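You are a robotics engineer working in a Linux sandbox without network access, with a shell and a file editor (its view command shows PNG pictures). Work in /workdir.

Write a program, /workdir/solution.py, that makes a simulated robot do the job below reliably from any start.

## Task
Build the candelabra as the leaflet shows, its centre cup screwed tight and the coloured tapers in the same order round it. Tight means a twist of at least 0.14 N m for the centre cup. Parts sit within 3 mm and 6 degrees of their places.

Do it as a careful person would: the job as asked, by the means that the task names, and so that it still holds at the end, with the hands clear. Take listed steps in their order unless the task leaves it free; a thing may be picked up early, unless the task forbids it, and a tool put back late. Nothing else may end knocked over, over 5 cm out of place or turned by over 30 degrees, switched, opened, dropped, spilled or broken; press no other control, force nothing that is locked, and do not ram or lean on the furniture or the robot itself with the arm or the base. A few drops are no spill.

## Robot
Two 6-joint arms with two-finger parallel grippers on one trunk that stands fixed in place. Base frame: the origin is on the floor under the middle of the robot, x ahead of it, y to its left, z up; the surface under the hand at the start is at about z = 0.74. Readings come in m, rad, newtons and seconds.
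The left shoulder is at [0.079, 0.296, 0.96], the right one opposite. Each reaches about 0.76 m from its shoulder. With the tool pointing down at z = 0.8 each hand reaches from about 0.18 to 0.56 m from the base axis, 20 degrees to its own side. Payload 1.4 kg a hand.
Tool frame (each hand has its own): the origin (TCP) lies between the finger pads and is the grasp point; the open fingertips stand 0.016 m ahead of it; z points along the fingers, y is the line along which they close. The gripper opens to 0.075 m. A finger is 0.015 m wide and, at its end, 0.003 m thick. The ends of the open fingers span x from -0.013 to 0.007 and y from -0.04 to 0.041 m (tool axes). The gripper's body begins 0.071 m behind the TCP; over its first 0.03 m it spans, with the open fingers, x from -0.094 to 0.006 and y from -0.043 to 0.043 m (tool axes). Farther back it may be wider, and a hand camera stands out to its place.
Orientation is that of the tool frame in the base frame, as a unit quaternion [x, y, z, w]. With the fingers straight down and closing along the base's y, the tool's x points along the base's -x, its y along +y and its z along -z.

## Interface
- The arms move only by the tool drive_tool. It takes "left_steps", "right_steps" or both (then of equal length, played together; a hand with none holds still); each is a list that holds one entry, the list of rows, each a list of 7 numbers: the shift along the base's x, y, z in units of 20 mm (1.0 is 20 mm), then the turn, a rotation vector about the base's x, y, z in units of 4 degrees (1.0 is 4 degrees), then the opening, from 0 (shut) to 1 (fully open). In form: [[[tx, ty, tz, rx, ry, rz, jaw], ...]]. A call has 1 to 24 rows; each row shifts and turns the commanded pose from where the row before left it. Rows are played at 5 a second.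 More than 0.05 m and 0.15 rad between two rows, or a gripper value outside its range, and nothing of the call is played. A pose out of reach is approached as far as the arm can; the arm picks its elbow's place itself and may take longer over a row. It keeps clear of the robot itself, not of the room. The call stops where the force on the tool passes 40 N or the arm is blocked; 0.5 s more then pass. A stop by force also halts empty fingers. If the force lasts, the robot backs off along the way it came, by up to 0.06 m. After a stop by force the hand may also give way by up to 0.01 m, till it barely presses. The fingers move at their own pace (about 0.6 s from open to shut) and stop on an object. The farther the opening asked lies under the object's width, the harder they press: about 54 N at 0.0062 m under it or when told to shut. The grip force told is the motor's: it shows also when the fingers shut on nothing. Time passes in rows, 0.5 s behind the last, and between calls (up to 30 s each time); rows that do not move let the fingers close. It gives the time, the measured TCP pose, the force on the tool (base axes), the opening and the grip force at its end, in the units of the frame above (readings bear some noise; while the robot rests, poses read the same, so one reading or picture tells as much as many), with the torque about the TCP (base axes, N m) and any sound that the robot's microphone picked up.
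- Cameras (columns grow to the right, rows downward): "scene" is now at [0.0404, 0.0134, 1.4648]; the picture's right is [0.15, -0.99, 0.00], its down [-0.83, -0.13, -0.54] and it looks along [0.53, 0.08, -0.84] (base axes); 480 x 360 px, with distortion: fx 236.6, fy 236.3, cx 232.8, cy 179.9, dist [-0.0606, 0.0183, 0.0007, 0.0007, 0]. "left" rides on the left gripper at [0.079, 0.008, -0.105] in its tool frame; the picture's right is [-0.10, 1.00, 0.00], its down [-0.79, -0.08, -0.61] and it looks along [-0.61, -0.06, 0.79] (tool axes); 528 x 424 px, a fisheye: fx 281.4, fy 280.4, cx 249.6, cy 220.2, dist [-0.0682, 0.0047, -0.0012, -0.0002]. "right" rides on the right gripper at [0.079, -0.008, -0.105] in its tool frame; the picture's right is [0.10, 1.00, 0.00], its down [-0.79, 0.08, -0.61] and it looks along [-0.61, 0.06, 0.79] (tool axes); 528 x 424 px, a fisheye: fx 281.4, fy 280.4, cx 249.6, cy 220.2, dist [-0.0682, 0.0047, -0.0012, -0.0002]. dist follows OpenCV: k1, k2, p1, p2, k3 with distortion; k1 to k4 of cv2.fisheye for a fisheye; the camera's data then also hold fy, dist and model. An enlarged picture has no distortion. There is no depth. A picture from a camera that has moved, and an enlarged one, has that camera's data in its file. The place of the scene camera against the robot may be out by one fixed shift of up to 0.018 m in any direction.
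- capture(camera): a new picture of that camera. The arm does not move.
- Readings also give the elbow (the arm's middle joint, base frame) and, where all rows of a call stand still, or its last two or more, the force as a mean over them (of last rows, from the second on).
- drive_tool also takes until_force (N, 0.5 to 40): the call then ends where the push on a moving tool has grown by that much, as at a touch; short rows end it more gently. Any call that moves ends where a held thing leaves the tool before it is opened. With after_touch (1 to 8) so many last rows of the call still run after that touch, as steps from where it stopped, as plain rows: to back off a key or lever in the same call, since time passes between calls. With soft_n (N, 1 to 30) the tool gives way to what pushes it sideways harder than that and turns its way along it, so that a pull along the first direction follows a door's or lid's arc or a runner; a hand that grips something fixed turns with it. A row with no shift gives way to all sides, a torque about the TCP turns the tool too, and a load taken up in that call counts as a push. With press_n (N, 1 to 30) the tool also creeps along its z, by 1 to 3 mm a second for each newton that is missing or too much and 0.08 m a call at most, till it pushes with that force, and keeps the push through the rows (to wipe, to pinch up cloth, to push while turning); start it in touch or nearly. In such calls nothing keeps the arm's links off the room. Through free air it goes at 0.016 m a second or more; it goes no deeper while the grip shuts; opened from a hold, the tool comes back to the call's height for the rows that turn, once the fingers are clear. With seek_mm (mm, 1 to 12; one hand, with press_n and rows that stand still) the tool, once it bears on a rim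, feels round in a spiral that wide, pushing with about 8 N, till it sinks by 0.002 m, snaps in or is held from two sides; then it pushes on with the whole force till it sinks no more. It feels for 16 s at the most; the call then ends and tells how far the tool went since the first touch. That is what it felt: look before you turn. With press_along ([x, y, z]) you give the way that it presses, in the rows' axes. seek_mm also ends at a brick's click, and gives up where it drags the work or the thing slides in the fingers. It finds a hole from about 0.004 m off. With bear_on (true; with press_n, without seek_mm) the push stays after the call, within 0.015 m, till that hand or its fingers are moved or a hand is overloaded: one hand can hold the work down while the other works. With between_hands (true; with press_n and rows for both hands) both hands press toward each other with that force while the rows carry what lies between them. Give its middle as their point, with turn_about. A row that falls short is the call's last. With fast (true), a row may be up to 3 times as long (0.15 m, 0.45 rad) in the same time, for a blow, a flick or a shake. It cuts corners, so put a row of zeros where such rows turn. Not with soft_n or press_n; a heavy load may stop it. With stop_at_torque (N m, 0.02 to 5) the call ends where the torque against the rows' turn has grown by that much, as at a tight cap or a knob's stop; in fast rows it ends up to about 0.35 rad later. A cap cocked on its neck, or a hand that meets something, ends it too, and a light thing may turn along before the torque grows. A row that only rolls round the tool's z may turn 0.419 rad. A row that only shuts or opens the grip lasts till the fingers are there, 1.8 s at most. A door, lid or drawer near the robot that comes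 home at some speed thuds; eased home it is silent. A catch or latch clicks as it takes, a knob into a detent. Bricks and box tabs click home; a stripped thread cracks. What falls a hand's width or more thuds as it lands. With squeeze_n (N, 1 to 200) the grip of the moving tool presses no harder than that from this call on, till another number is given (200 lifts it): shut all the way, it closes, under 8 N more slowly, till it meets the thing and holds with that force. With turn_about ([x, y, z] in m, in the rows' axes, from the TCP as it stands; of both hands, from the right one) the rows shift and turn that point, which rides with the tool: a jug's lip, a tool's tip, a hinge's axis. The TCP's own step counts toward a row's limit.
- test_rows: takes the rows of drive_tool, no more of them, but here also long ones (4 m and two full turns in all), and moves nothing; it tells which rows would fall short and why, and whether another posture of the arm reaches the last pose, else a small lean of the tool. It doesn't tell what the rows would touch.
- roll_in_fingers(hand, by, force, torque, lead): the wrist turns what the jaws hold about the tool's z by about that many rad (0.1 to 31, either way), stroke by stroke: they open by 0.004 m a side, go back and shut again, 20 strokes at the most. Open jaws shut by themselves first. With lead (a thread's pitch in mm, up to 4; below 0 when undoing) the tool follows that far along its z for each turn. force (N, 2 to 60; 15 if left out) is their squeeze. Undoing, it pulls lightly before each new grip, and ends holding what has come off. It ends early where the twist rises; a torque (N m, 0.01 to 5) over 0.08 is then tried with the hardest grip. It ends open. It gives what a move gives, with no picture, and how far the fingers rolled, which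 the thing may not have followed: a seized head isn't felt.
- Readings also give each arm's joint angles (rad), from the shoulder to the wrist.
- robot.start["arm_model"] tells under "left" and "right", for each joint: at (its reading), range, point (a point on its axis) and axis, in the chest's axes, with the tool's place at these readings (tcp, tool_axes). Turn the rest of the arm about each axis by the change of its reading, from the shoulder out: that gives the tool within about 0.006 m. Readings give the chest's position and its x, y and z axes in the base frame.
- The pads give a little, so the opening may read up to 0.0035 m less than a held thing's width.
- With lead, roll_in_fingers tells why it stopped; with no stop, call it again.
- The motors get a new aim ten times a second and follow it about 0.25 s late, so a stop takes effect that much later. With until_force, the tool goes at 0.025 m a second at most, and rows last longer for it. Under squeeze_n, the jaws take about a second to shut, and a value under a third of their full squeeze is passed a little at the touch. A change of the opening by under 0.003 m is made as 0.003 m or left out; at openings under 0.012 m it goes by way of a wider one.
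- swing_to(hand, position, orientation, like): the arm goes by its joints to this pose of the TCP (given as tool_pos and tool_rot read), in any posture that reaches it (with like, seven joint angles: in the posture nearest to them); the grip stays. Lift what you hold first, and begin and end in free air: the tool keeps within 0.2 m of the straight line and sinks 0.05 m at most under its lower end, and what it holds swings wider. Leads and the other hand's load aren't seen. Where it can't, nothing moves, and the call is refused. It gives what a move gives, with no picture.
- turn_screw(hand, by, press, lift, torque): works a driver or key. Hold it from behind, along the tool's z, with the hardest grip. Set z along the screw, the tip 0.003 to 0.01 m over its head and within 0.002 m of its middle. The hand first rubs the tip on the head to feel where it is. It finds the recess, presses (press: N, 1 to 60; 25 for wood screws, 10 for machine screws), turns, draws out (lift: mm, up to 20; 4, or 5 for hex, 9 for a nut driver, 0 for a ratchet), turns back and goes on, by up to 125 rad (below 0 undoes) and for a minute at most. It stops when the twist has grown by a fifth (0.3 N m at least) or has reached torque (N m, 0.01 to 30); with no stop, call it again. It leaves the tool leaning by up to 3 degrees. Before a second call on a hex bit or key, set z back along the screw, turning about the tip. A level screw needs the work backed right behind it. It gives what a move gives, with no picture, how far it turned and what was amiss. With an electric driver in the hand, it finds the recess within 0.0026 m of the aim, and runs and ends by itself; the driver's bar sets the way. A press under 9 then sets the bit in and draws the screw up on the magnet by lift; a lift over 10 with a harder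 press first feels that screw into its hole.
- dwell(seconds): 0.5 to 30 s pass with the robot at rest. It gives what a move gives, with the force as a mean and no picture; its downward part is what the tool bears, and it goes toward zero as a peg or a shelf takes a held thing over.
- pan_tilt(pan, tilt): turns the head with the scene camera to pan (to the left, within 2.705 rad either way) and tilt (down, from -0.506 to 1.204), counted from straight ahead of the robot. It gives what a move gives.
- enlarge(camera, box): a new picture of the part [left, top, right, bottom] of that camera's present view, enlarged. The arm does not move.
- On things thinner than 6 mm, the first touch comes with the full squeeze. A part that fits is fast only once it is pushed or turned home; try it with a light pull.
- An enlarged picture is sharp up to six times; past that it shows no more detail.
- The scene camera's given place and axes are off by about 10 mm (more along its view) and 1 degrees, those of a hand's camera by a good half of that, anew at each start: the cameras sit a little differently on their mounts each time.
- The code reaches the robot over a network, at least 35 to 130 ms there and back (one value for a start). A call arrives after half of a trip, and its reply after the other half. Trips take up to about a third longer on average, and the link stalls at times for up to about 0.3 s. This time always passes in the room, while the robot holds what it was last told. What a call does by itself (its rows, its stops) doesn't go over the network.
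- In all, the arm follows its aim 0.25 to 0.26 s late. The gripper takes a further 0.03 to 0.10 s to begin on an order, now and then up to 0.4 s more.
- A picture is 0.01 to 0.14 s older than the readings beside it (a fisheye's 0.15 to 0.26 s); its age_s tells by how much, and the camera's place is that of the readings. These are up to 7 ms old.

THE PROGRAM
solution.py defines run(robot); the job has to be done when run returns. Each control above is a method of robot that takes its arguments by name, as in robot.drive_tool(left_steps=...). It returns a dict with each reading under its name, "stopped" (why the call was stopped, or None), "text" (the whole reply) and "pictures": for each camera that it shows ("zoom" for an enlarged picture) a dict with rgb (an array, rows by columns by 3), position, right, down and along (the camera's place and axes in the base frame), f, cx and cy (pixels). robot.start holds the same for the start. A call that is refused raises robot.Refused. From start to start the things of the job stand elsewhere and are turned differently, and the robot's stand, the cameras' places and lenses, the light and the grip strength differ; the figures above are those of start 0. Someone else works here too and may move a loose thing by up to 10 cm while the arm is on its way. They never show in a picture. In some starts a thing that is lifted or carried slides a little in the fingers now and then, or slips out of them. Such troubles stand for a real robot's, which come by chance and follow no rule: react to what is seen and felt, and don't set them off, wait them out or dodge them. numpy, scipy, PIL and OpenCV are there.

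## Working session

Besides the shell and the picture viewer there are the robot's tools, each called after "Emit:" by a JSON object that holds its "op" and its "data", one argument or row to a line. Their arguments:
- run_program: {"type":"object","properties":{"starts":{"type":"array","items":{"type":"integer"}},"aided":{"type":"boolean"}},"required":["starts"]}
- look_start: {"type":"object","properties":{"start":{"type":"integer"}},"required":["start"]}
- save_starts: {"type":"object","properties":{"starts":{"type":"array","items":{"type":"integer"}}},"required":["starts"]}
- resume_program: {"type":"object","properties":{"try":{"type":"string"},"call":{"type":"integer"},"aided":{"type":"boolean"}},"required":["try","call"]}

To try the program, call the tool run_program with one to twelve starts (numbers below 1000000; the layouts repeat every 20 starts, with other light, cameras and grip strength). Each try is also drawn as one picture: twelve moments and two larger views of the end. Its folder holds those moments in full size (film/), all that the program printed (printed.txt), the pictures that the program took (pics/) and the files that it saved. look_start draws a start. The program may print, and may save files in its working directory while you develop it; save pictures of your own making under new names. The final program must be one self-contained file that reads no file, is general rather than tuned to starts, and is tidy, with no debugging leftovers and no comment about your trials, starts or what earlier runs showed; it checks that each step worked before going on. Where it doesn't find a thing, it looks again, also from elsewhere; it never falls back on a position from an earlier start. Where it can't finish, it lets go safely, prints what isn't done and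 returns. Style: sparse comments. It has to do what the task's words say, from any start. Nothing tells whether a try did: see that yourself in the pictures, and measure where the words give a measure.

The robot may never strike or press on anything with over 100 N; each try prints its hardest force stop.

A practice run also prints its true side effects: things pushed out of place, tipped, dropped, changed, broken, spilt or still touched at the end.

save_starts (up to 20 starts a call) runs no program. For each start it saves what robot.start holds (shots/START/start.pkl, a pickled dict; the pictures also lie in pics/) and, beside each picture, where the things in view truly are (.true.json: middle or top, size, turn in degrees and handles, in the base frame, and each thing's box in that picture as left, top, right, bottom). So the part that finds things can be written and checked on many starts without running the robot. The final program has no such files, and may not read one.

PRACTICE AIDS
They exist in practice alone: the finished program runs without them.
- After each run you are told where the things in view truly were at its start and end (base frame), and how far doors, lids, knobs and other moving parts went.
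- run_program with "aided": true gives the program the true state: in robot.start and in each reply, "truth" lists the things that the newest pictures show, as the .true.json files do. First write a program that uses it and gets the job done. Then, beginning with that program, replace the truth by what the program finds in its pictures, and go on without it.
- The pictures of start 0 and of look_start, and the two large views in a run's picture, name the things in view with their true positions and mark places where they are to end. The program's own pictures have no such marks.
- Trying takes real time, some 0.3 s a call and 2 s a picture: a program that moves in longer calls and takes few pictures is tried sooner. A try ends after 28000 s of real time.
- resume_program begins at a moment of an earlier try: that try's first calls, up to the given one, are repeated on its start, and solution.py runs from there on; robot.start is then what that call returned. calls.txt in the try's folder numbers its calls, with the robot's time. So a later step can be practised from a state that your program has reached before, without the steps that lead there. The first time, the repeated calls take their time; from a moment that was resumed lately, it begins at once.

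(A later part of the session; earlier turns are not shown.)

```bash
cd /workdir; cat src/60_room.py src/70_survey.py
```

```text
# ---------------------------------------------------------------- the room

def solid_distance(points, half, radius):
    flat = np.abs(points[..., :2]) - half[:2]
    side = np.hypot(*np.moveaxis(np.maximum(flat, 0), -1, 0)) + np.minimum(flat.max(-1), 0) - radius
    end = np.abs(points[..., 2]) - half[2]
    return np.hypot(np.maximum(side, 0), np.maximum(end, 0)) + np.minimum(np.maximum(side, end), 0)


class Room:
    """What stands on the table, and the scene camera."""

    WORK = np.array(list(itertools.product((0.21, 0.5, 0.8), (-0.56, 0.0, 0.66), (TABLE,))))

    def __init__(self, link):
        self.link = link
        self.boards, self.parts, self.fixtures, self.edge = [], [], [], None
        self.head, self.view = Body("head", None, Picture.stated_pose(link.readings["pictures"]["scene"])), None
        self.stated = self.head.T.copy()
        trunk = Shape().box((-200, -380, 0), (135, 380, 1050)).slab((-200, -380, 0), (135, 380, 1050)).done()
        self.trunk = Body("trunk", trunk, np.eye(4))

    def framed(self, data):
        return Picture(data, self.head, inv(self.stated) @ Picture.stated_pose(data))

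    def turn_head(self, pan, tilt):
        self.link.call("pan_tilt", pan=pan, tilt=tilt)
        data = self.link.call("capture", camera="scene")["pictures"]["scene"]
        self.head.T = self.head.T @ inv(self.stated) @ Picture.stated_pose(data)
        self.stated = Picture.stated_pose(data)
        self.view = self.framed(data)
        self.link.gains["scene"] = colour_gain(data["rgb"])

    def picture(self, points, margin=6):
        return self.framed(self.link.close_up("scene", self.view, points, margin, 1 / 6.5))

    def mosaic(self, f=760.0):
        """One sharp picture of the whole work place, put together from enlarged ones."""
        view = self.view
        whole = np.array([view.width, view.height], float)
        pixels = np.clip(view.project(self.WORK), 0, whole)
        low, high, size = pixels.min(0), pixels.max(0), whole * view.f[0] / f * 1.05
        counts = np.ceil((high - low) / size * 1.03).astype(int)
        corners = itertools.product(*[np.linspace(a, b - s, n) for a, b, s, n in zip(low, high, size, counts)])
        tiles = [self.link.enlarge("scene", np.r_[corner, corner + size]) for corner in corners]
        spans = np.array([(np.array([(0, 0), t["rgb"].shape[1::-1]]) - (t["cx"], t["cy"])) * f / t["f"] for t in tiles])
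        origin = spans[:, 0].min(0)
        shape = tuple(int(v) for v in spans[:, 1].max(0) - origin)
        total = np.zeros(shape[::-1] + (4,), np.float32)
        for tile, span in zip(tiles, spans):
            inside = np.pad(np.ones(np.array(tile["rgb"].shape[:2]) - 2, np.uint8), 1)
            weight = cv2.distanceTransform(inside, cv2.DIST_L1, 3)[..., None]
            M = np.c_[np.eye(2) * f / tile["f"], span[0] - origin]
            total += cv2.warpAffine(np.dstack([tile["rgb"] * weight, weight]), M, shape)
        rgb = np.where(total[..., 3:] > 0.1, total[..., :3] / np.maximum(total[..., 3:], 0.1), (112, 145, 119))
        return self.framed({**tiles[0], "rgb": rgb.round().astype(np.uint8), "f": f, "cx": -origin[0], "cy": -origin[1]})

    def ground(self, points, margin=0.0):
        """The height of the table or the board under each point."""
        height = np.full(points.shape[:-1], TABLE)
        for board in self.boards:
            inside = (np.abs(apply(inv(board.T), points)[..., :2]) < board.shape.half + margin).all(-1)
            height[inside] = BOARD
        return height

    def lean_at(self, point):
        """How a dish leans that has its middle there: beside a board it rests on the board's edge."""
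        for board in self.boards:
            local = apply(inv(board.T), point)[:2]
            out = board.T[:3, :2] @ (local - np.clip(local, -board.shape.half, board.shape.half))
            if 0.5 * MM < norm(out) < 24 * MM:
                return rot(np.cross(UP, unit(out)) * math.asin((BOARD - TABLE) / (norm(out) + 26 * MM)))
        return np.eye(3)

    def inside(self, point):
        """How far a point is from the table's edge, inward."""
        return cv2.pointPolygonTest(self.edge, (float(point[0]), float(point[1])), True)

    def gaps(self, poses, groups, bodies, most=30 * MM):
        """For points that ride on each pose: the least gap to the bodies, and that to the ground."""
        poses = np.asarray(poses).reshape(-1, 4, 4)
        solids = [(inv(body.T @ T), half, radius) for body in bodies for T, half, radius in body.shape.solids]
        things, ground = np.full(len(poses), most), np.full(len(poses), most)
        for group in groups:
            middle = (group.min(0) + group.max(0)) / 2
            size = np.linalg.norm(group - middle, axis=1).max()
            centres = poses[:, :3, :3] @ middle + poses[:, :3, 3]
            low = np.flatnonzero(centres[:, 2] - size < BOARD + most)
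            points = group @ poses[low, :3, :3].transpose(0, 2, 1) + poses[low, None, :3, 3]
            ground[low] = np.minimum(ground[low], (points[..., 2] - self.ground(points, 2 * MM)).min(1))
            for T, half, radius in solids:
                near = np.flatnonzero(solid_distance(apply(T, centres), half, radius) - size < things)
                if len(near):
                    local = T @ poses[near]
                    points = group @ local[:, :3, :3].transpose(0, 2, 1) + local[:, None, :3, 3]
                    things[near] = np.minimum(things[near], solid_distance(points, half, radius).min(1))
        return things, ground
# ---------------------------------------------------------------- finding things with the scene camera

FLAT = spread(np.array([2, 2, 0.3]), np.array([0.2, 0.2, 1.5]))
STANDING = spread(np.array([2, 2, 1]), np.array([1.5, 1.5, 2]))
LYING = spread(3, 5)


def blobs(mask, least):
    """The pixels of each patch of a mask, largest first."""
    count, labels, stats, _ = cv2.connectedComponentsWithStats(mask.astype(np.uint8))
    order = [i for i in 1 + np.argsort(-stats[1:, 4]) if stats[i, 4] >= least]
    return [np.argwhere(labels == i)[:, ::-1] for i in order]


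def opened(mask, size):
    return cv2.morphologyEx(mask.astype(np.uint8), cv2.MORPH_OPEN, np.ones((size, size), np.uint8)) > 0


def closed(mask, size):
    return cv2.morphologyEx(mask.astype(np.uint8), cv2.MORPH_CLOSE, np.ones((size, size), np.uint8)) > 0


def grown(mask, size):
    return cv2.dilate(mask.astype(np.uint8), np.ones((size, size), np.uint8)) > 0


def filled(mask, pixels):
    """A mask of the convex hull of some pixels."""
    return cv2.fillConvexPoly(np.zeros(mask.shape[:2], np.uint8), cv2.convexHull(pixels.astype(np.int32)), 1) > 0


def silhouette(picture, body, step=1):
    """The top left pixel of a box round a body, and where in the box the body shows."""
    corners = picture.project(body.point(body.shape.hull))
    low, high = np.floor(corners.min(0) / step).astype(int), np.ceil(corners.max(0) / step).astype(int)
    grid = np.dstack(np.meshgrid(np.arange(low[0], high[0] + 1), np.arange(low[1], high[1] + 1))) * step
    depth = body.shape.depth(apply(inv(body.T), picture.T[:3, 3]), picture.rays(grid.reshape(-1, 2)) @ body.T[:3, :3])
    return low, np.isfinite(depth).reshape(grid.shape[:2])


def covered(picture, bodies):
    mask = np.zeros((picture.height, picture.width), bool)
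    for body in bodies:
        low, shown = silhouette(picture, body)
        pixels = np.argwhere(shown)[:, ::-1] + low
        mask[tuple(pixels[picture.holds(pixels)].T[::-1])] = True
    return mask


def resting_turns(shape):
    """Ways in which a loose part may stand or lie."""
    yaws = [rot(a * DEG * UP) for a in range(0, 360, 15)]
    if shape is ARM:
        return [yaw @ rot(a * DEG * EX) @ rot(-9 * DEG * math.cos(a * DEG) * EY) for yaw in yaws for a in range(0, 360, 30)]
    if shape is DISH:
        return [np.eye(3)]
    return [np.eye(3)] + [yaw @ rot((98 if shape is CENTRE_CUP else 90) * DEG * EY) for yaw in yaws]


def read_order(picture):
    """The colours in the leaflet's view from above, clockwise, or None."""
    rgb = picture.smooth()
    light = rgb.sum(-1)
    patches = blobs(opened(closed(light < 0.66 * np.percentile(light, 80), 5), 9), 100)
    middles = np.array([patch.mean(0) for patch in patches])
    names = [name for name in WAX if name != "white"]
    for patch, middle in zip(patches, middles):
        radius = math.sqrt(len(patch) / math.pi)
        cups = [i for i, other in enumerate(patches)
                if 1.1 < norm(middles[i] - middle) / radius < 2.1 and 0.07 < len(other) / len(patch) < 0.3]
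        if len(cups) != 5 or norm(middles[cups].mean(0) - middle) > 0.3 * radius:
            continue
        cups.sort(key=lambda i: bearing(middles[i] - middle))
        hues = []
        for i in cups:
            inner = patches[i][np.linalg.norm(patches[i] - middles[i], axis=1) < 0.14 * radius]
            colours = rgb[inner[:, 1], inner[:, 0]]
            hues.append(unit((colours - colours.mean(1, keepdims=True)).mean(0)))
        likeness = np.array(hues) @ unit([WAX[name] - np.mean(WAX[name]) for name in names]).T
        best = max(itertools.permutations(range(5)), key=lambda order: likeness[range(5), order].sum())
        if likeness[range(5), best].min() > 0.6:
            return [names[i] for i in best]
    return None


class Survey:
    """Finds things in one picture of the whole work place."""

    def __init__(self, room, picture):
        self.room, self.picture, self.rgb = room, picture, picture.smooth()
        cloth = blobs(opened(greenish(self.rgb), 15), 20000)
        if not cloth:
            raise Failed("the table is not in sight")
        self.outline = cv2.convexHull(cloth[0].astype(np.int32))[:, 0]
        self.table = filled(self.rgb, self.outline)
        self.found, self.taken = [], np.zeros_like(self.table)

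    def add(self, body):
        self.found.append(body)
        self.taken |= covered(self.picture, [body])

    def mask(self, shape):
        """Where the picture has a shape's colour."""
        tint = shape.tint(self.rgb)
        if shape.tint is brass_tint:
            off_boards = ~grown(covered(self.picture, self.room.boards), 5)
            return (tint > np.where(off_boards, 0.25, 0.62)) & self.table
        if shape is DISH:
            return (tint > 0.75) & (self.rgb.sum(-1) < 330) & self.table
        if shape is TAPERS["white"]:
            return (tint > 0.9) & (self.rgb.min(-1) > 115) & self.table
        return (tint > 0.7) & self.table

    def leaflet(self):
        """Finds the leaflet by its lower edge, and leaves it out of all later searches."""
        paper = (self.rgb.min(-1) > 125) & (self.rgb[..., 1] < 1.1 * self.rgb[..., 0]) & (brass_tint(self.rgb) < 0.05)
        cards = blobs(closed(opened(paper & self.table, 5), 9), 2500)
        if not cards:
            return None
        corners = cv2.approxPolyDP(cv2.convexHull(cards[0].astype(np.int32)), 3, True)[:, 0]
        sides = [(a, b) for a, b in zip(corners, np.roll(corners, -1, 0)) if b[0] < a[0]]
        right, left = self.picture.on_level(np.array(max(sides, key=lambda side: side[0][0] - side[1][0])), TABLE)
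        size = (0, -5, 0), (130, norm(left - right) / MM + 5, 330)
        card = Body("leaflet", Shape().box(*size).slab(*size).done(),
                    pose(rot((bearing(left - right) - 90 * DEG) * UP), right))
        self.table &= ~(grown(filled(self.rgb, cards[0]), 3) & (brass_tint(self.rgb) < 0.7))
        self.table[:int(self.picture.project(card.point([0, 0.15, 0.035]))[1]) - 25] = False
        return card

    def clutter(self):
        """Other things on the table, as boxes to keep clear of."""
        other = self.table & ~greenish(self.rgb) & ~grown(self.taken | covered(self.picture, self.room.boards), 21)
        boxes = []
        for patch in blobs(closed(opened(other, 7), 25), 2500):
            points = self.picture.on_level(patch[::5], TABLE + 10 * MM)[:, :2]
            centre, (a, b), angle = cv2.minAreaRect((points / MM).astype(np.float32))
            size = (-a / 2, -b / 2, 0), (a / 2, b / 2, 40)
            boxes.append(Body("clutter", Shape().box(*size).slab(*size).done(),
                              pose(rot(angle * DEG * UP), np.r_[np.array(centre) * MM, TABLE])))
        return boxes

    def boards(self):
        """Finds both boards, and by them the height and lean of the camera."""
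        brass = brass_tint(self.rgb)
        wood = closed((wood_tint(self.rgb) > 0.53) & (brass > 0.2) & (brass < 0.62) & self.table, 5)
        tried = {RACK: [], TRAY: []}
        for patch in blobs(opened(closed(opened(wood, 5), 31), 31), 9000)[:2]:
            points = self.picture.on_level(patch[::7], BOARD)[:, :2]
            centre, _, angle = cv2.minAreaRect(points.astype(np.float32))
            for shape, quarter in itertools.product(tried, range(4)):
                board = Body("board", shape, pose(rot((angle + 90 * quarter) * DEG * UP), (*centre, TABLE)), FLAT)
                fit = Fit([self.picture], [board], [Tie(board, spread(np.array([15, 15, 15]), np.array([1, 1, 4])))])
                fit.seek(self.picture, [board], 24, 1).refine((3, 1.5), 200)
                tried[shape].append(board)
        if not tried[RACK]:
            raise Failed("the boards are not in sight")
        boards = [max(found, key=lambda b: b.match) for found in tried.values()]
        head, level = self.room.head, spread(np.array([30, 30, 0.1]), np.array([0.02, 0.02, 4]))
        ties = [Tie(b, level, T=levelled(b.T, TABLE)) for b in boards]
        Fit([self.picture], boards, ties + [Tie(head, spread(np.array([6, 6, 14]), 1))]).refine((3, 3, 2, 1.2, 1))
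        if min(b.match for b in boards) < 0.35:
            raise Failed("the boards are not in sight")
        for board in boards:
            board.seat = levelled(board.T, TABLE)
        self.room.boards = boards
        self.room.edge = self.picture.on_level(self.outline, TABLE)[:, :2].astype(np.float32)

    def share(self, body, mask):
        """How much of a body's free outline has its colour."""
        shown = covered(self.picture, [body]) & ~self.taken
        return (shown & mask).sum() / (shown.sum() + 30)

    def fit(self, body, doubt):
        return Fit([self.picture], [body], [Tie(body, doubt)], self.found + self.room.boards)

    def racked_arms(self):
        rack, mask = self.room.boards[0], self.mask(ARM)
        for k in range(-2, 3):
            seat = pose(rot(90 * DEG * UP) @ rot(3 * DEG * EY), (52 * MM * k, -20.6 * MM, 29.9 * MM))
            arm = Body("arm", ARM, rack.T @ seat, spread(1, 2), rack, seat)
            self.fit(arm, spread(np.array([1, 1, 0.5]), 1.5)).refine((3, 2, 1))
            if arm.match > 0.45 and self.share(arm, mask) > 0.6:
                self.add(arm)

    def stood_tapers(self, names):
        tray = self.room.boards[1]
        for x, y in itertools.product((54.3, 114.3), (-68, 0, 68)):
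            seat = pose(None, np.array([x, y, 9]) * MM)
            tapers = [Body(name, TAPERS[name], tray.T @ seat, spread(1, 2), tray, seat) for name in names if not self.named(name)]
            shares = [self.share(taper, self.mask(taper.shape)) for taper in tapers]
            if tapers and max(shares) > 0.45:
                taper = tapers[int(np.argmax(shares))]
                self.fit(taper, spread(np.array([0.7, 0.7, 0.3]), 1.5)).refine((3, 2, 1))
                if taper.match > 0.35:
                    self.add(taper)

    def named(self, name):
        return [body for body in self.found if body.name == name]

    def lay(self, body):
        """Slides a body along the line of sight till it rests on the ground."""
        if body.shape is DISH:
            body.T = turned_about(body.T, body.middle(), self.room.lean_at(body.p) @ body.T[:3, :3].T)
        ray = unit(body.middle() - self.picture.T[:3, 3])
        points = body.point(body.shape.hull)
        body.T = shifted(body.T, ray * (points[:, 2] - self.room.ground(points, -3 * MM)).min() / -ray[2])

    def guesses(self, name, shape, turns, patch, worth):
        """Bodies whose outlines cover most of the colour near a patch, and their twins with the same outline."""
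        centre = self.picture.on_level(patch.mean(0), BOARD + 10 * MM)
        low, high = patch.min(0) // 2, patch.max(0) // 2
        guesses = []
        for R in turns:
            body = Body(name, shape, pose(R, centre - R @ shape.middle))
            self.lay(body)
            corner, shown = silhouette(self.picture, body, 2)
            size = np.array(shown.shape[::-1])
            start, end = np.minimum(low, high - size) - 6, np.maximum(high, low + size) + 6
            window = worth[start[1] + 100:end[1] + 100, start[0] + 100:end[0] + 100]
            _, score, _, at = cv2.minMaxLoc(cv2.matchTemplate(window, shown.astype(np.float32), cv2.TM_CCORR))
            pixel = self.picture.project(body.middle()) + 2 * (start + at - corner)
            body.T = shifted(body.T, self.picture.on_level(pixel, body.middle()[2]) - body.middle())
            guesses.append((score, body))
        guesses.sort(key=lambda guess: -guess[0])
        best = [body for score, body in guesses[:5] if score > 0.75 * guesses[0][0] and score > 40]
        ray = unit(centre - self.picture.T[:3, 3])
        twins = [(np.eye(3) - 2 * np.outer(ray, ray)) @ b.T[:3, :3] @ np.diag([1, -1, 1]) @ b.T[:3, :3].T for b in best]
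        return best + [Body(name, shape, turned_about(b.T, b.middle(), R)) for b, R in zip(best, twins) if shape is not DISH]

    def hunt(self, wanted):
        """Finds loose parts of one colour; wanted maps each name to its shape and number."""
        mask, passed = self.mask(next(iter(wanted.values()))[0]), np.zeros_like(self.table)
        while True:
            missing = [(name, shape) for name, (shape, count) in wanted.items() if len(self.named(name)) < count]
            left = mask & ~grown(self.taken, 5) & ~passed
            patches = blobs(closed(opened(left, 3), 7), 220)
            if not missing or not patches:
                return
            worth = np.pad(np.where(self.taken, 0, np.where(left, 1, -0.6))[::2, ::2].astype(np.float32), 100)
            results = [(0.0, None)]
            for name, shape in missing:
                for body in self.guesses(name, shape, resting_turns(shape), patches[0], worth):
                    for widths in ((4, 2.5, 1.5, 1), (4, 2.5, 1.5, 1), (1.5, 1)):
                        self.lay(body)
                        doubt = FLAT * 2 if shape is DISH else spread(1, 3) * widths[0]
                        fit = self.fit(body, doubt).refine(widths, 220 if widths[0] > 2 else 2000)
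                    share = self.share(body, mask)
                    if body.match > 0.4 and share > 0.55:
                        results.append(((body.match - 0.35) * fit.sought[body] * share, body))
            body = max(results, key=lambda result: result[0])[1]
            if body:
                body.doubt = STANDING if tilt_of(body.T) < 2 * DEG else LYING
                self.add(body)
            else:
                passed[tuple(patches[0].T[::-1])] = True

    def bare_foot(self):
        mask = closed((brass_tint(self.rgb) > 0.3) & self.table & ~covered(self.picture, self.found + self.room.boards), 11)
        feet = []
        for patch in blobs(opened(mask, 15), 1500)[:4]:
            for yaw in range(0, 72, 24):
                place = self.picture.on_level(patch.mean(0), TABLE + 0.07) - 0.07 * UP
                foot = Body("foot", FOOT, pose(rot(yaw * DEG * UP), place), FLAT)
                self.fit(foot, FLAT * (8, 8, 1, 1, 1, 8)).seek(self.picture, [foot], 20, 1).refine((3, 1.5, 1))
                feet.append(foot)
        if feet and max(foot.match for foot in feet) > 0.5:
            self.add(max(feet, key=lambda foot: foot.match))
```

```bash
cd /workdir; cat src/80_plan.py src/85_work.py src/90_job.py
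```

```text
# ---------------------------------------------------------------- choosing holds and ways

PAD = np.array([-0.5, 0, 10]) * MM
SPINS = np.array([pose(rot(a * DEG * UP)) for a in range(0, 360, 15)])


class Kind:
    """How a sort of part is held and put in; holds are hand poses in the part's frame, by lean and by spin."""

    def __init__(self, shape, axis, heights, leans, width, opening, squeeze, entry=0.0, tip=0.0):
        self.shape, self.axis, self.tip = shape, axis * MM * EX, tip * MM * UP
        self.width, self.opening, self.squeeze, self.entry = width * MM, opening * MM, squeeze, entry * MM
        self.round, self.skin = axis == 0, skin(shape.pieces, 9 * MM)
        self.fingers = gripper_skin(opening)
        turns = [(z, tool_axes(0, lean * DEG)) for z in heights for lean in leans]
        rows = np.array([pose(R, z * MM * UP - R @ PAD) for z, R in turns])
        self.holds = pose(None, self.axis) @ SPINS @ rows[:, None]
        self.merit = np.ones(self.holds.shape[:2]) * (0.8 + 0.2 * np.cos(np.arccos(-rows[:, 2:3, 2]) - 0.4) ** 2)


CUP_GRIP = 9.2
ARM_KIND = Kind(ARM, ARM_LENGTH, [ARM_CUP_TOP - CUP_GRIP], range(-45, 106, 15), 27.5, 46, 200, TENON, -TENON)
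ARM_KIND.merit *= 0.75 + 0.25 * ARM_KIND.holds[..., 0, 1] ** 2
CUP_KIND = Kind(CENTRE_CUP, 0, [CENTRE_CUP_TOP - CUP_GRIP], range(-45, 106, 15), 27.5, 48, 200, 10)
DISH_KIND = Kind(DISH, 0, [10.5], range(-30, 61, 15), 55, 73, 25, CUP_WALL)
TAPER_KIND = Kind(TAPERS["white"], 0, [55, 75], range(-30, 106, 15), 20, 42, 25, CUP_DEPTH)
FOOT_KIND = Kind(FOOT, 0, [76], range(0, 61, 15), 64.2, 75, 200)
KINDS = {"arm": ARM_KIND, "centre cup": CUP_KIND, "dish": DISH_KIND, "foot": FOOT_KIND, **dict.fromkeys(WAX, TAPER_KIND)}


class Place:
    """Where on the candelabra a part belongs."""

    def __init__(self, name, on, seat):
        self.name, self.on, self.seat, self.part = name, on, seat, None

    @property
    def T(self):
        return self.on.T @ self.seat


class Planner:
    """Rates holds by reach and by clearance, from 0 (not possible) to 1, and finds ways between them."""

    STANDOFF, RISE, HOVER = 70 * MM, 35 * MM, 25 * MM

    def __init__(self, room):
        self.room, self.random = room, np.random.default_rng(0)

    def obstacles(self, *but):
        room = self.room
        return [b for b in room.parts + room.boards + room.fixtures + [room.trunk] if b not in but]

    def ease(self, hand, kind, stages, but):
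        stages = np.stack(stages, -3)
        score = np.clip((hand.solve(stages)[1].min(-1) - 0.03) / 0.3, 0, 1) ** 0.5
        good = score > 0
        if good.any():
            things, ground = self.room.gaps(stages[good], kind.fingers, self.obstacles(*but), 16 * MM)
            gap = np.minimum(things, 4 * ground + 2 * MM).reshape(-1, stages.shape[-3]).min(1)
            score[good] *= np.clip((gap - 2.5 * MM) / (13.5 * MM), 0, 1) ** 0.7
        return score

    def to_take(self, hand, part):
        kind = KINDS[part.name]
        P = part.T @ kind.holds
        stages = [P, backed(P, self.STANDOFF / 2), backed(P, self.STANDOFF), shifted(P, self.RISE * UP)]
        return self.ease(hand, kind, stages, [part])

    def to_put(self, hand, part, T, holds):
        kind = KINDS[part.name]
        P = T @ holds
        stages = [P, shifted(P, (kind.entry + self.HOVER) * UP), backed(P, self.STANDOFF / 2), backed(P, self.STANDOFF * 0.8)]
        return self.ease(hand, kind, stages, [part])

    def in_view(self, hand, kind):
        """How well the camera of a hand sees the leading end of what it holds, for each hold."""
        ends = kind.tip + np.array([(0, 0, 0), (-20, 0, 0), (0, 0, 20)]) * MM * (not kind.round)
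        points = (np.linalg.inv(kind.holds) @ np.c_[ends, np.ones(3)].T)[..., :3, :].swapaxes(-1, -2)
        pixels = hand.view.to_pixels(apply(inv(hand.view.mount), points))
        rays = (points - hand.view.mount[:3, 3]).reshape(-1, 3)
        hidden = gripper_shape(round(kind.width / MM)).depth(hand.view.mount[:3, 3], unit(rays)) < np.linalg.norm(rays, axis=1)
        clear = ~hidden.reshape(pixels.shape[:-1]) * (0.5 * hand.view.holds(pixels, 25) + 0.5 * hand.view.holds(pixels, 60))
        return clear.mean(-1)

    def moves(self, hand, parts, places):
        """For each part and place: the best score and its hold."""
        kind = KINDS[parts[0].name]
        merit = kind.merit * self.in_view(hand, kind)
        takes = [self.to_take(hand, part) for part in parts]
        puts = [self.to_put(hand, parts[0], place.T, kind.holds) * merit for place in places]
        scores, holds = np.zeros((len(parts), len(places))), {}
        for (i, take), (j, put) in itertools.product(enumerate(takes), enumerate(puts)):
            if places[j].name == parts[i].name:
                both = take * (put.max(1, keepdims=True) if kind.round else put)
                best = np.unravel_index(both.argmax(), both.shape)
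                scores[i, j], holds[i, j] = both[best], kind.holds[best]
        return scores, holds

    def clearance(self, hand, postures):
        poses = hand.place(postures)
        groups = gripper_skin(round(max(hand.width / MM, 75 * hand.jaw)))
        if hand.held:
            groups = groups + [apply(hand.held.seat, KINDS[hand.held.name].skin)]
        return np.minimum(*self.room.gaps(poses, groups, self.obstacles(hand.held), 35 * MM)), poses[:, :3, 3]

    def route(self, hand, goal):
        """Postures that lead a hand to a pose, keeping well clear of things except near both ends."""
        last, room = hand.solve(goal)
        if room < -0.02:
            raise Failed(f"the {hand.side} hand can't reach there")
        ends = np.array([hand.q, last])
        end_gaps, end_points = self.clearance(hand, ends)

        def clear(postures):
            gaps, points = self.clearance(hand, postures)
            away = np.linalg.norm(points[:, None] - end_points, axis=2)
            return gaps >= np.minimum((end_gaps - 2 * MM + 0.25 * away).min(1), 32 * MM)

        def free(a, b):
            postures = np.linspace(a, b, int(abs(b - a).max() / 0.025) + 3)[1:-1]
            return clear(postures[1::4]).all() and clear(postures).all()

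        nodes = ends
        for count in (0, 40, 80, 160):
            if count:
                share = np.clip(self.random.uniform(-0.6, 1.6, (count, 1)), 0, 1)
                poses = hand.place(ends[0] + share * (ends[1] - ends[0]))
                inward = unit((hand.chain.base - poses[:, :3, 3]) * (1, 1, 0))
                up, pull = self.random.uniform((0, -0.03), (0.2, 0.14), (count, 2)).T[..., None]
                postures, room = hand.solve(shifted(poses, up * UP + pull * inward))
                postures = postures[room > 0.05]
                nodes = np.vstack([nodes, postures[clear(postures)]])
            lengths = np.linalg.norm((nodes[:, None] - nodes) * (1, 1, 1, 0.7, 0.7, 0.3), axis=2) + 0.05
            checked = set()
            for _ in range(count + 1):
                cost, before = dijkstra(lengths, indices=1, return_predecessors=True)
                if not np.isfinite(cost[0]):
                    break
                path = [0]
                while path[-1] != 1:
                    path.append(before[path[-1]])
                for a, b in zip(path, path[1:]):
                    if (a, b) not in checked and not free(nodes[a], nodes[b]):
                        lengths[a, b] = lengths[b, a] = 0
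                        break
                    checked.add((a, b))
                else:
                    return nodes[path[1:]]
        raise Failed(f"no way was found for the {hand.side} hand")
# ---------------------------------------------------------------- what one hand does

HELD = spread(2.5, 3)
SEATED = spread(0.5, 2.5)
GRASP_SLACK, ENTRY_SLACK = spread(np.array([1.8, 1.8, 1.2]), 2.5), spread(np.array([0.7, 0.7, 2]), 1.3)


class Worker:
    """Fetches parts and puts them in, guided by the hand's camera."""

    def __init__(self, hand, room, planner):
        self.hand, self.room, self.planner = hand, room, planner
        yaw = 1.1 if hand.side == "left" else -1.1
        self.home = pose(tool_axes(yaw, 0), hand.chain.base + 0.24 * heading(yaw) + UP)

    def travel(self, goal):
        self.hand.follow(self.planner.route(self.hand, goal), still=1)

    def park(self):
        if norm(self.hand.body.p - self.home[:3, 3]) > 0.04:
            self.travel(self.home)

    def look(self, target, point=None):
        """Corrects the poses of the hand, of what it holds, and of a target and its neighbours."""
        hand, room = self.hand, self.room
        point = target.middle() if point is None else point
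        wanted = [target] + [hand.held] * (hand.held not in (None, target))
        around = point + 0.04 * np.vstack([np.eye(3), -np.eye(3)])
        picture = hand.picture(np.vstack([around] + [b.point(b.shape.hull) for b in wanted]), 25)
        seen = [b for b in room.boards + room.parts if in_sight(picture, b)]
        near = sorted(seen, key=lambda b: norm(b.middle() - point) - b.shape.radius)[:7]
        shown = list(dict.fromkeys(wanted + near))
        roots = {root_of(b) for b in shown}
        tied = [b for b in room.boards + room.parts if root_of(b) in roots]
        ties = {b: Tie(b, b.doubt, b.on, b.seat) for b in tied} | {hand.body: hand.tie()}
        fit = Fit([picture], shown, list(ties.values()), seen + [hand.body])
        before = {b: b.T for b in ties}
        reach = {b: np.clip(3 * fit.slack(picture, b, b.middle()), 16, 130) for b in wanted}
        standing = [b for b in shown if b is not hand.held]
        rigid = Fit([picture], standing, [ties[b] for b in (hand.body, hand.held) if b], fit.others)
        rigid.seek(picture, standing, reach[target], 4).refine((3, 2), 200)
        for body in wanted:
            if body is hand.held or body.match < 0.6:
                fit.seek(picture, [body], min(reach[body], 40), 2)
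        fit.refine((3, 2, 1.2, 0.8))
        lost = [b for b in wanted if b.match < 0.42 or fit.found[b] < 25]
        for body, T in before.items():
            if lost or body in room.parts and not body.on and body.seat is None and body is not target:
                body.T = T
        if lost:
            raise Failed(f"the {lost[0].name} is not where it was expected")
        at = fit.slot[hand.body]
        hand.learn(fit.covariance[at, at])
        for body in tied:
            if body.name == "foot" and not body.on:
                body.seat, body.doubt = levelled(body.T, TABLE), FLAT

    def take(self, part, hold):
        hand, kind = self.hand, KINDS[part.name]
        hand.jaw = kind.opening / 0.075
        self.travel(backed(part.T @ hold, Planner.STANDOFF))
        self.look(part)
        hand.line(backed(part.T @ hold, 28 * MM), still=1)
        self.look(part)
        hand.settle(part.T @ hold, PAD, GRASP_SLACK, 3)
        hand.open_to(0, kind.squeeze)
        if not -5 * MM < hand.width - kind.width < 2.5 * MM:
            raise Failed(f"the fingers did not close on the {part.name}")
        seat = inv(hand.T) @ part.T
        middle = apply(seat, apply(hold, PAD))
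        seat = turned_about(seat, middle, align(seat[:3, 2], seat[:3, 2] * (1, 0, 1)))
        hand.held, part.on, part.seat, part.doubt = part, hand.body, shifted(seat, -middle[1] * EY), HELD
        hand.update()

    def lift(self):
        hand = self.hand
        hand.line(shifted(hand.T, Planner.RISE * UP), 0.008, still=1)
        self.look(hand.held)

    def let_go(self, doubt, on=None, seat=None):
        hand, part = self.hand, self.hand.held
        hand.relax()
        hand.held, part.on, part.seat, part.doubt = None, on, seat, doubt
        hand.open_to(KINDS[part.name].opening)

    def draw_back(self, by=55 * MM):
        self.hand.line(backed(self.hand.T, by), still=1)

    def slide_foot(self, foot, hold, goal):
        hand = self.hand
        self.take(foot, hold)
        hand.line(goal @ inv(foot.seat), 0.012, free=False, still=2)
        self.let_go(FLAT * (3, 3, 1, 1, 1, 3))
        foot.T = foot.seat = levelled(foot.T, TABLE)
        self.draw_back()
        self.look(foot)

    def offset(self, place, spin):
        """How far the held part's leading end is beside its way in, how high the part is, and how it is turned."""
        part, goal = self.hand.held, place.T @ spin
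        tip = KINDS[part.name].tip
        away = apply(inv(goal), part.point(tip)) - tip
        return norm(away[:2]), away[2], norm(between(goal, part.T)[3:])

    def bring(self, place):
        """Brings the held part over its place, and returns the spin that it is to have there."""
        hand, part, kind = self.hand, self.hand.held, KINDS[self.hand.held.name]
        spins = SPINS if kind.round else SPINS[:1]
        scores = self.planner.to_put(hand, part, place.T, spins @ inv(part.seat))
        spin = spins[np.argmax(scores + 0.3 * (np.roll(scores, 1) + np.roll(scores, -1)))]
        self.travel(self.aim(place, spin, kind.entry + Planner.HOVER))
        self.look(place.on, place.T[:3, 3])
        return spin

    def aim(self, place, spin, height):
        return shifted(place.T @ spin, height * UP) @ inv(self.hand.held.seat)

    def lower(self, place, spin, height, free=True):
        hand, part = self.hand, self.hand.held
        goal, tip = self.aim(place, spin, height), apply(part.seat, KINDS[part.name].tip)
        if free:
            hand.settle(goal, tip, ENTRY_SLACK)
        else:
            hand.nudge(goal, tip, ENTRY_SLACK * (1, 1, 0.5, 1, 1, 1), False)
        self.look(place.on, place.T[:3, 3])
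        return self.offset(place, spin)

    def put_in(self, place):
        part, kind = self.hand.held, KINDS[self.hand.held.name]
        spin = self.bring(place)
        for _ in range(5):
            for _ in range(3):
                aside, height, turn = self.lower(place, spin, kind.entry + 4 * MM)
                if aside < 1.0 * MM and turn < 1.8 * DEG:
                    break
            aside, height, turn = self.lower(place, spin, kind.entry - 6 * MM, False)
            if height < kind.entry - 2 * MM:
                break
        else:
            raise Failed(f"the {part.name} does not go in")
        for extra in (2 * MM, 4 * MM, 7 * MM):
            aside, height, turn = self.lower(place, spin, -extra, False)
            if height < 1.2 * MM:
                break
        return spin

    def mount(self, place):
        part = self.hand.held
        spin = self.put_in(place)
        self.let_go(spread(3, 4), place.on, place.seat @ spin)
        self.draw_back()
        self.look(part)
        place.part, part.doubt = part, SEATED


def root_of(body):
    return root_of(body.on) if body.on else body
# ---------------------------------------------------------------- the job

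class Job:
    def __init__(self, robot):
        self.link = Link(robot)
        self.room = Room(self.link)
        self.planner = Planner(self.room)
        self.workers = [Worker(Hand(self.link, side), self.room, self.planner) for side in HANDS]

    def named(self, name):
        return [b for b in self.room.parts if b.name == name]

    def prepare(self):
        for worker in self.workers:
            worker.hand.follow([worker.hand.solve(worker.home)[0]], still=1)
            worker.hand.calibrate()
        self.room.turn_head(0.1, 0.95)
        survey = Survey(self.room, self.room.mosaic())
        survey.boards()
        card = survey.leaflet()
        survey.racked_arms()
        survey.stood_tapers(WAX)
        survey.bare_foot()
        survey.hunt({"arm": (ARM, 5), "centre cup": (CENTRE_CUP, 1)})
        survey.hunt({"dish": (DISH, 6)})
        self.room.parts, self.room.fixtures = survey.found, [card] + survey.clutter()
        self.foot = self.named("foot")[0]
        self.order = ["blue", "pink", "orange", "yellow", "teal"]

    def place_foot(self):
        room, foot, worker = self.room, self.foot, self.workers[0]
        rim = np.array([(*(0.075 * heading(a))[:2], z) for a in np.arange(0, 6.3, 0.15) for z in (0.006, 0.02)])
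        spots = sorted(itertools.product(np.arange(0.3, 0.5, 0.01), np.arange(-0.02, 0.13, 0.01)),
                       key=lambda spot: spot[0] + 0.7 * abs(spot[1] - 0.06))
        for spot in spots:
            goal = pose(foot.T[:3, :3], (*spot, TABLE))
            way = [pose(None, p) for p in np.linspace(foot.p, goal[:3, 3], 20)[3:]]
            things, ground = room.gaps(way, [rim], self.planner.obstacles(foot))
            if room.inside(spot) > 0.09 and things.min() > 0.012 and ground.min() > 0.003:
                break
        scores = self.planner.to_take(worker.hand, foot) * self.planner.to_put(worker.hand, foot, goal, FOOT_KIND.holds)
        scores *= FOOT_KIND.merit
        worker.slide_foot(foot, FOOT_KIND.holds[np.unravel_index(scores.argmax(), scores.shape)], goal)

    def step(self, worker, places):
        while any(not p.part for p in places):
            empty = [p for p in places if not p.part]
            loose = [b for b in self.room.parts if b.name in [p.name for p in empty] and root_of(b) is not self.foot]
            scores, holds = self.planner.moves(worker.hand, loose, empty)
            pairs = list(zip(*linear_sum_assignment(-np.log(scores + 1e-3))))
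            i, j = max(pairs, key=lambda pair: scores[pair])
            if scores[i, j] < 0.05:
                raise Failed("no hold")
            worker.take(loose[i], holds[i, j])
            worker.lift()
            worker.mount(empty[j])

    def run(self):
        self.prepare()
        self.place_foot()
        self.step(self.workers[0], [Place("arm", self.foot, socket_pose(k)) for k in range(5)])
        self.workers[0].park()


def run(robot):
    Job(robot).run()
```

```bash
cd /workdir; cat dev/ex_log.py dev/ex_cup.py dev/devlib.py dev/ov.py dev/build.py; cat tmp/t6.py; nproc
```

```text
import pickle, time, traceback, os
_LOG=open('log.txt','w'); _N=[0]; _POSES=[]; _CALLS=[]; _SENDS=[]; _T0=time.time()
def say(*a): print(*a,file=_LOG,flush=True)
def _f(v,n=1): return '['+' '.join('%.*f'%(n,x) for x in np.ravel(v))+']'
_call=Link.call
def _logged_call(self,name,**k):
    _N[0]+=1
    r=_call(self,name,**k); _CALLS.append((name,k,{**r,'pictures':{c:{a:b for a,b in d.items() if a!='rgb'} for c,d in r.get('pictures',{}).items()}}))
    if name not in ('enlarge',):
        side='right' if 'right_steps' in k or k.get('hand')=='right' else 'left'
        say('   #%d %s t=%.1f %s n=%s F=%s w=%.1f %s'%(_N[0],name,r.get('t',0),side[0],len(k.get(side+'_steps',[[]])[0]),_f(r.get(side+'_contact_force',[])),1e3*r.get(side+'_gripper_width',0),r.get('stopped') or ''), r['text'][:900].replace(chr(10),' | ') if name=='roll_in_fingers' or r.get('stopped') else '')
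    return r
Link.call=_logged_call
def _draw(fit,name):
    for pic in fit.pictures:
        im=np.ascontiguousarray(pic.rgb[...,::-1]).copy()
        for e in fit.edges:
            if e.picture is pic:
                for p,w in zip(e.view()[0],e.linear(1.0)[1]):
                    cv2.circle(im,(int(p[0]*16),int(p[1]*16)),10,(255,0,255) if w>.5 else (255,60,0),-1,cv2.LINE_AA,4)
        cv2.putText(im,name,(4,16),0,.5,(0,0,255),1); cv2.imwrite('o%s.jpg'%name.split()[0],im,[1,88])
_look=Worker.look; _grade=Fit.grade; _LAST=[None]
def _g(self): _grade(self); _LAST[0]=self
Fit.grade=_g
_restore=Fit.restore
def _logged_look(self,target,*a,**k):
    h=self.hand; T0=h.T.copy(); rel0=inv(h.T)@target.T; seat0=h.held.seat.copy() if h.held else None; t=time.process_time()
    state=[(b.name,b.T.copy(),b.doubt,None if not b.on else (self.room.boards+self.room.parts+[h.body]).index(b.on) if b.on in self.room.boards+self.room.parts+[h.body] else -2,None if b.seat is None else b.seat.copy()) for b in self.room.boards+self.room.parts]
    rec=dict(state=state,side=h.side,q=h.q.copy(),error=h.error.copy(),doubt=h.doubt.copy(),mount=h.view.mount,width=h.width,target=(self.room.boards+self.room.parts).index(target),args=(a,k),call=_N[0]+1,lag=h.lag.copy(),T0=T0,held=h.held and h.held.name)
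    ok=False
    try:
        r=_look(self,target,*a,**k); ok=True; return r
    finally:
        fit=_LAST[0]; d=between(rel0,inv(h.T)@target.T); rec.update(ok=ok,T=h.T.copy()); _POSES.append(rec)
        z=h.link.readings['pictures'].get('zoom',{}); rec['cam']={a:b for a,b in z.items() if a!='rgb'}; rec['gain']=h.link.gains[h.side]
        s='LOOK #%d %s %s moved %s %s'%(_N[0],'ok' if ok else 'LOST',target.name,_f(d[:3]/MM),_f(d[3:]/DEG))
        if h.held: d=between(seat0,h.held.seat); s+=' held %s %s'%(_f(d[:3]/MM),_f(d[3:]/DEG))
        say(s,' '.join('%s%.2f/%d'%(b.name[:2],b.match,fit.sought[b]) for b in fit.shown[:5]),'%.1fs'%(time.process_time()-t))
        _draw(fit,'%04d %s'%(_N[0],target.name))
Worker.look=_logged_look
def _wrap(cls,name,show=None):
    f=getattr(cls,name)
    def g(self,*a,**k):
        if not show: say('>>',name,*[getattr(x,'name','') for x in a],'call',_N[0])
        r=f(self,*a,**k)
        if show: say('  ',name,show(self,r,*a))
        return r
    setattr(cls,name,g)
for _n in ('take','mount','slide_foot','park','let_go'): _wrap(Worker,_n)
def _off(self,r,place,spin,*a):
    part=self.hand.held; g=place.T@spin; tip=KINDS[part.name].tip
    return 'to %.1f: %s %s'%(a[0]/MM,_f((apply(inv(g),part.point(tip))-tip)/MM),_f(log_rot(g[:3,:3].T@part.T[:3,:3])/DEG))
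_wrap(Worker,'lower',_off)
_wrap(Planner,'route',lambda s,r,*a:'%d nodes'%len(r))
_send=Hand.send
def _logged_send(self,aims,*a,**k):
    rec=dict(side=self.side,q0=self.q.copy(),lag0=self.lag.copy(),aims=np.array(aims),call=_N[0]+1,held=self.held and self.held.name); _SENDS.append(rec)
    try: return _send(self,aims,*a,**k)
    finally: rec.update(q1=self.q.copy())
Hand.send=_logged_send
_run=run
def run(robot):
    try: _run(robot)
    except Exception: say(traceback.format_exc()); print(traceback.format_exc()[-300:])
    pickle.dump(dict(looks=_POSES,calls=_CALLS,sends=_SENDS,start={k:v for k,v in robot.start.items() if k!='truth'}),open('looks.pkl','wb')); say('real',time.time()-_T0)
def _exp(self):
    self.prepare(); self.place_foot()
    w=self.workers[0]; h=w.hand; cup=self.named('centre cup')[0]; place=Place('centre cup',self.foot,pose(None,(0,0,.0981)))
    take=self.planner.to_take(h,cup)[3]; w.take(cup,CUP_KIND.holds[3,np.argmax(take+np.roll(take,2)+np.roll(take,-2))]); w.lift()
    spin=w.bring(place)
    for _ in range(3):
        a,z,t=w.lower(place,spin,14*MM)
        if a<1*MM: break
    w.lower(place,spin,5*MM,False); w.lower(place,spin,0,False)
    pitch=1.5
    for by,tq in ((3.0,0.06),(6.3,0.06),(20,0.06),(20,0.25)):
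        h.relax()
        say('ROLL',by,tq,'q',_f(h.q,3)); r=self.link.call('roll_in_fingers',hand='left',by=by,force=20,torque=tq,lead=pitch)
        if h.held: h.held=None; cup.on,cup.seat,cup.doubt=self.foot,place.seat@spin,spread(np.array([1,1,6]),3)
        h.update(); h.lag[:]=0; h.jaw=h.width/.075
        say('after q',_f(h.q,3),'pad in cup',_f(apply(inv(cup.T),h.body.point(PAD))/MM))
        w.look(cup); say('cup',_f(between(place.T@spin,cup.T)/np.repeat([MM,DEG],3)),'pad in cup',_f(apply(inv(cup.T),h.body.point(PAD))/MM))
    h.open_to(.048); w.draw_back(); cup.doubt=SEATED; w.park()
    w=self.workers[1]
    self.step(w,[Place('dish',cup,pose(None,(0,0,(CENTRE_CUP_TOP-CUP_WALL)*MM)))])
    self.step(w,[Place('white',cup,pose(None,(0,0,(CENTRE_CUP_TOP-CUP_DEPTH)*MM)))])
    w.park()
Job.run=_exp
import glob, pickle, time, sys, os
os.environ['OPENBLAS_NUM_THREADS']='1'
for _f in sorted(glob.glob('/workdir/src/*.py')):
    exec(compile(open(_f).read(), _f, 'exec'))
sys.path.insert(0,'/workdir/tmp')
from mont import mont
np.set_printoptions(precision=4, suppress=True, linewidth=170)
def zooms(run):
    L=pickle.load(open(glob.glob(f'/workdir/runs/{run}*/log.pkl')[0],'rb')); out=[]; last={}
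    for n,k,r,t in L:
        last={**last,**{a:b for a,b in r.items() if a!='pictures'}}
        if 'zoom' in r['pictures']: out.append((k['camera'],r['pictures']['zoom'],last))
    return L[0][2],out
def stated(d):
    c=Body('cam',None,Picture.stated_pose(d)); return Picture(d,c,np.eye(4))
def overlay(pic, bodies, hiding=(), scale=2, crop=True, pad=14):
    im=cv2.resize(pic.rgb[...,::-1],None,fx=scale,fy=scale,interpolation=cv2.INTER_CUBIC); allp=[]
    for b in bodies:
        if not in_sight(pic,b): continue
        e=Edges(pic,b,[o for o in list(bodies)+list(hiding) if in_sight(pic,o)],900)
        if not len(e.local): continue
        px,_,_=e.view(); allp.append(px)
        for p,s,k in zip(px,e.side,e.kind):
            q=((p+0.5)*scale-0.5)*16
            cv2.circle(im,(int(q[0]),int(q[1])),14,(255,0,255) if s else (255,255,0) if k==HOLE else (255,40,0),-1,cv2.LINE_AA,4)
    if crop and allp:
        a=np.vstack(allp); lo=np.maximum(a.min(0)-pad,0)*scale; hi=(a.max(0)+pad)*scale
        im=im[int(lo[1]):int(hi[1]),int(lo[0]):int(hi[0])]
    return im
def pack(ims,out,W=1900):
    rows=[[]]; 
    for im in ims:
        im=im[:,:W]
        if rows[-1] and sum(i.shape[1] for i in rows[-1])+im.shape[1]>W: rows.append([])
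        rows[-1].append(im)
    w=max(sum(i.shape[1] for i in r) for r in rows)
    M=np.zeros((sum(max(i.shape[0] for i in r) for r in rows),w,3),np.uint8); y=0
    for r in rows:
        x=0
        for i in r: M[y:y+i.shape[0],x:x+i.shape[1]]=i; x+=i.shape[1]
        y+=max(i.shape[0] for i in r)
    cv2.imwrite(out,M)
import json
def truth(k): return json.load(open(glob.glob(f'/workdir/shots/{k%20}/pics/*scene.true.json')[0]))['things']
def survey_data(k):
    d=pickle.load(open(f'/workdir/runs/007_start{k}/survey.pkl','rb'))
    class R: start=d['start']
    link=Link(R); room=Room(link); m=d['mosaic']; room.head.T=m['T'].copy(); room.stated=m['T'].copy()
    m={**m,'rgb':np.clip(m['rgb']*colour_gain(d['whole'][0]),0,255).astype(np.uint8)}
    return d,link,room,Picture(m,room.head,np.eye(4))
K12=[2,3,4,5,8,9,10,13,14,16,17,19]
def surveyed(k):
    f=f'/workdir/tmp/sv{k}.pkl'
    d,link,room,pic=survey_data(k)
    s=Survey(room,pic); s.boards(); card=s.leaflet(); s.racked_arms(); s.stood_tapers(WAX); s.bare_foot()
    s.hunt({'arm':(ARM,5),'centre cup':(CENTRE_CUP,1)}); s.hunt({'dish':(DISH,6)})
    room.parts=s.found; room.fixtures=[card]+s.clutter()
    return link,room,[Hand(link,x) for x in HANDS]
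def rundir(r): return glob.glob(f'/workdir/runs/{r}*')[0]
def load_pic(f):
    j=json.load(open(f[:-4]+'.json')); j=j.get('camera_data',j); return {**j,'rgb':cv2.imread(f)[...,::-1].copy()}
_LAST=[None]; _grade=Fit.grade
def _g(self): _grade(self); _LAST[0]=self
Fit.grade=_g
_RUNS={}
def run_data(r):
    if r not in _RUNS:
        d=rundir(r); D=pickle.load(open(d+'/looks.pkl','rb')); D['zooms']=dict(zip([i+1 for i,c in enumerate(D['calls']) if c[0]=='enlarge'],sorted(glob.glob(d+'/pics/*zoom.png')))); _RUNS[r]=D
    return _RUNS[r]
def shape_of(n,i): return (RACK,TRAY)[i] if n=='board' else TAPERS[n] if n in WAX else KINDS[n].shape
def rebuild(r,call):
    D=run_data(r); rec=[x for x in D['looks'] if x['call']==call][0]
    class R: start=D['start']
    link=Link(R); room=Room(link); h=Hand(link,rec['side'])
    B=[Body(n,shape_of(n,i),T.copy(),db,None,None if seat is None else seat.copy()) for i,(n,T,db,on,seat) in enumerate(rec['state'])]
    for b,s in zip(B,rec['state']):
        b.on=None if s[3] in (None,-2) else (B+[h.body])[s[3]]
        if b.on is h.body: h.held=b
    room.boards,room.parts=B[:2],B[2:]; h.joints=lambda:rec['q']; h.q=rec['q']; link.readings[h.side+'_gripper_width']=rec['width']; h.update()
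    h.error,h.doubt,h.view.mount,h.body.T=rec['error'].copy(),rec['doubt'].copy(),rec['mount'],rec['T0'].copy()
    if h.held: h.held.T=h.T@h.held.seat
    rgb=np.clip(cv2.imread(D['zooms'][call])[...,::-1]*rec['gain'],0,255).astype(np.uint8)
    h.picture=lambda *a,**k: Picture({**rec['cam'],'rgb':rgb},h.body,h.view.mount)
    return Worker(h,room,Planner(room)),B[rec['target']],rec
def redo(r,call):
    w,t,rec=rebuild(r,call)
    try: w.look(t,*rec['args'][0],**rec['args'][1])
    except Failed as e: print('LOST',e)
    return _LAST[0],w
import sys,glob; sys.path.insert(0,'/workdir/tmp')
from mont import mont
d=glob.glob('/workdir/runs/%s*'%sys.argv[1])[0]; fs=sorted(glob.glob(d+'/o*.jpg')); n=lambda f:int(f[-8:-4])
sel=[]
for a in sys.argv[3:]:
    lo,hi=(a.split('-')+[a])[:2]; sel+=[f for f in fs if int(lo)<=n(f)<=int(hi)]
sc=float(sys.argv[2]); mont(sel,'/workdir/tmp/a.png',min(len(sel),int(1700/528/sc)),sc,False)
import glob,sys
src=[open(f).read().strip('\n') for f in sorted(glob.glob('/workdir/src/*.py'))]
extra=[open(f).read() for f in sys.argv[1:]]
open('/workdir/solution.py','w').write('\n\n\n'.join(src+extra)+'\n')
exec(open('/workdir/dev/devlib.py').read())
order=['blue','pink','orange','yellow','teal']
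for k in K12:
  print(k)
  for y,yaw in ((0.0,0),(0.0,36),(0.04,0),(0.04,36)):
    link,room,(L,R)=surveyed(k) if (y,yaw)==(0,0) else (link,room,(L,R))
    if (y,yaw)==(0,0): keep=[(b,b.T.copy()) for b in room.parts]
    for b,T in keep: b.T=T.copy()
    pl=Planner(room); N=lambda n:[b for b in room.parts if b.name==n]; foot=N('foot')[0]; arms=N('arm'); cup=N('centre cup')[0]
    x=next(x for x in np.arange(.3,.6,.005) if room.inside((x,y))>0.085); foot.T=pose(rot(yaw*DEG*UP),(x,y,TABLE))
    for j,a in enumerate(arms): a.T=foot.T@socket_pose(j)
    T=foot.T@pose(None,(0,0,.098)); tk=pl.to_take(L,cup).max(1); pt=pl.to_put(L,cup,T,CUP_KIND.holds); ptr=pl.to_put(R,cup,T,CUP_KIND.holds)
    s='  x %.3f y %.2f cup take %.2f put %.2f (%d) right %.2f'%(x,y,tk[3],pt[3].max(),(pt[3]>0).sum(),ptr[3].max()); cup.T=T
    def step(parts,places,mode):
        out=[]
        while places:
            sc,_=pl.moves(R,parts,places); r,c=linear_sum_assignment(-np.log(sc+1e-3))
            key=[(sc[i,j]>0.25)*(1+norm(places[j].T[:2,3]-R.chain.base[:2]))+0.01*sc[i,j] if mode else sc[i,j] for i,j in zip(r,c)]
            n=int(np.argmax(key)); i,j=r[n],c[n]; out.append(sc[i,j]); parts.pop(i).T=places.pop(j).T
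        return np.array(out).round(2)
    s+=' dishes %.2f'%step(N('dish'),[Place('dish',a,pose(None,np.array([ARM_LENGTH,0,ARM_CUP_TOP-CUP_WALL])*MM)) for a in arms]+[Place('dish',cup,pose(None,(0,0,.0406)))],0).min()
    s+=' white %.2f'%step(N('white'),[Place('white',cup,pose(None,(0,0,.042)))],0)[0]
    keep2=[(b,b.T.copy()) for b in room.parts]; res=[]
    for off in (0,2):
        for b,T in keep2: b.T=T.copy()
        res.append(step([N(n)[0] for n in order],[Place(order[(off-j)%5],a,pose(None,np.array([ARM_LENGTH,0,ARM_CUP_TOP-CUP_DEPTH])*MM)) for j,a in enumerate(arms)],1))
    print(s,*res)
2
```

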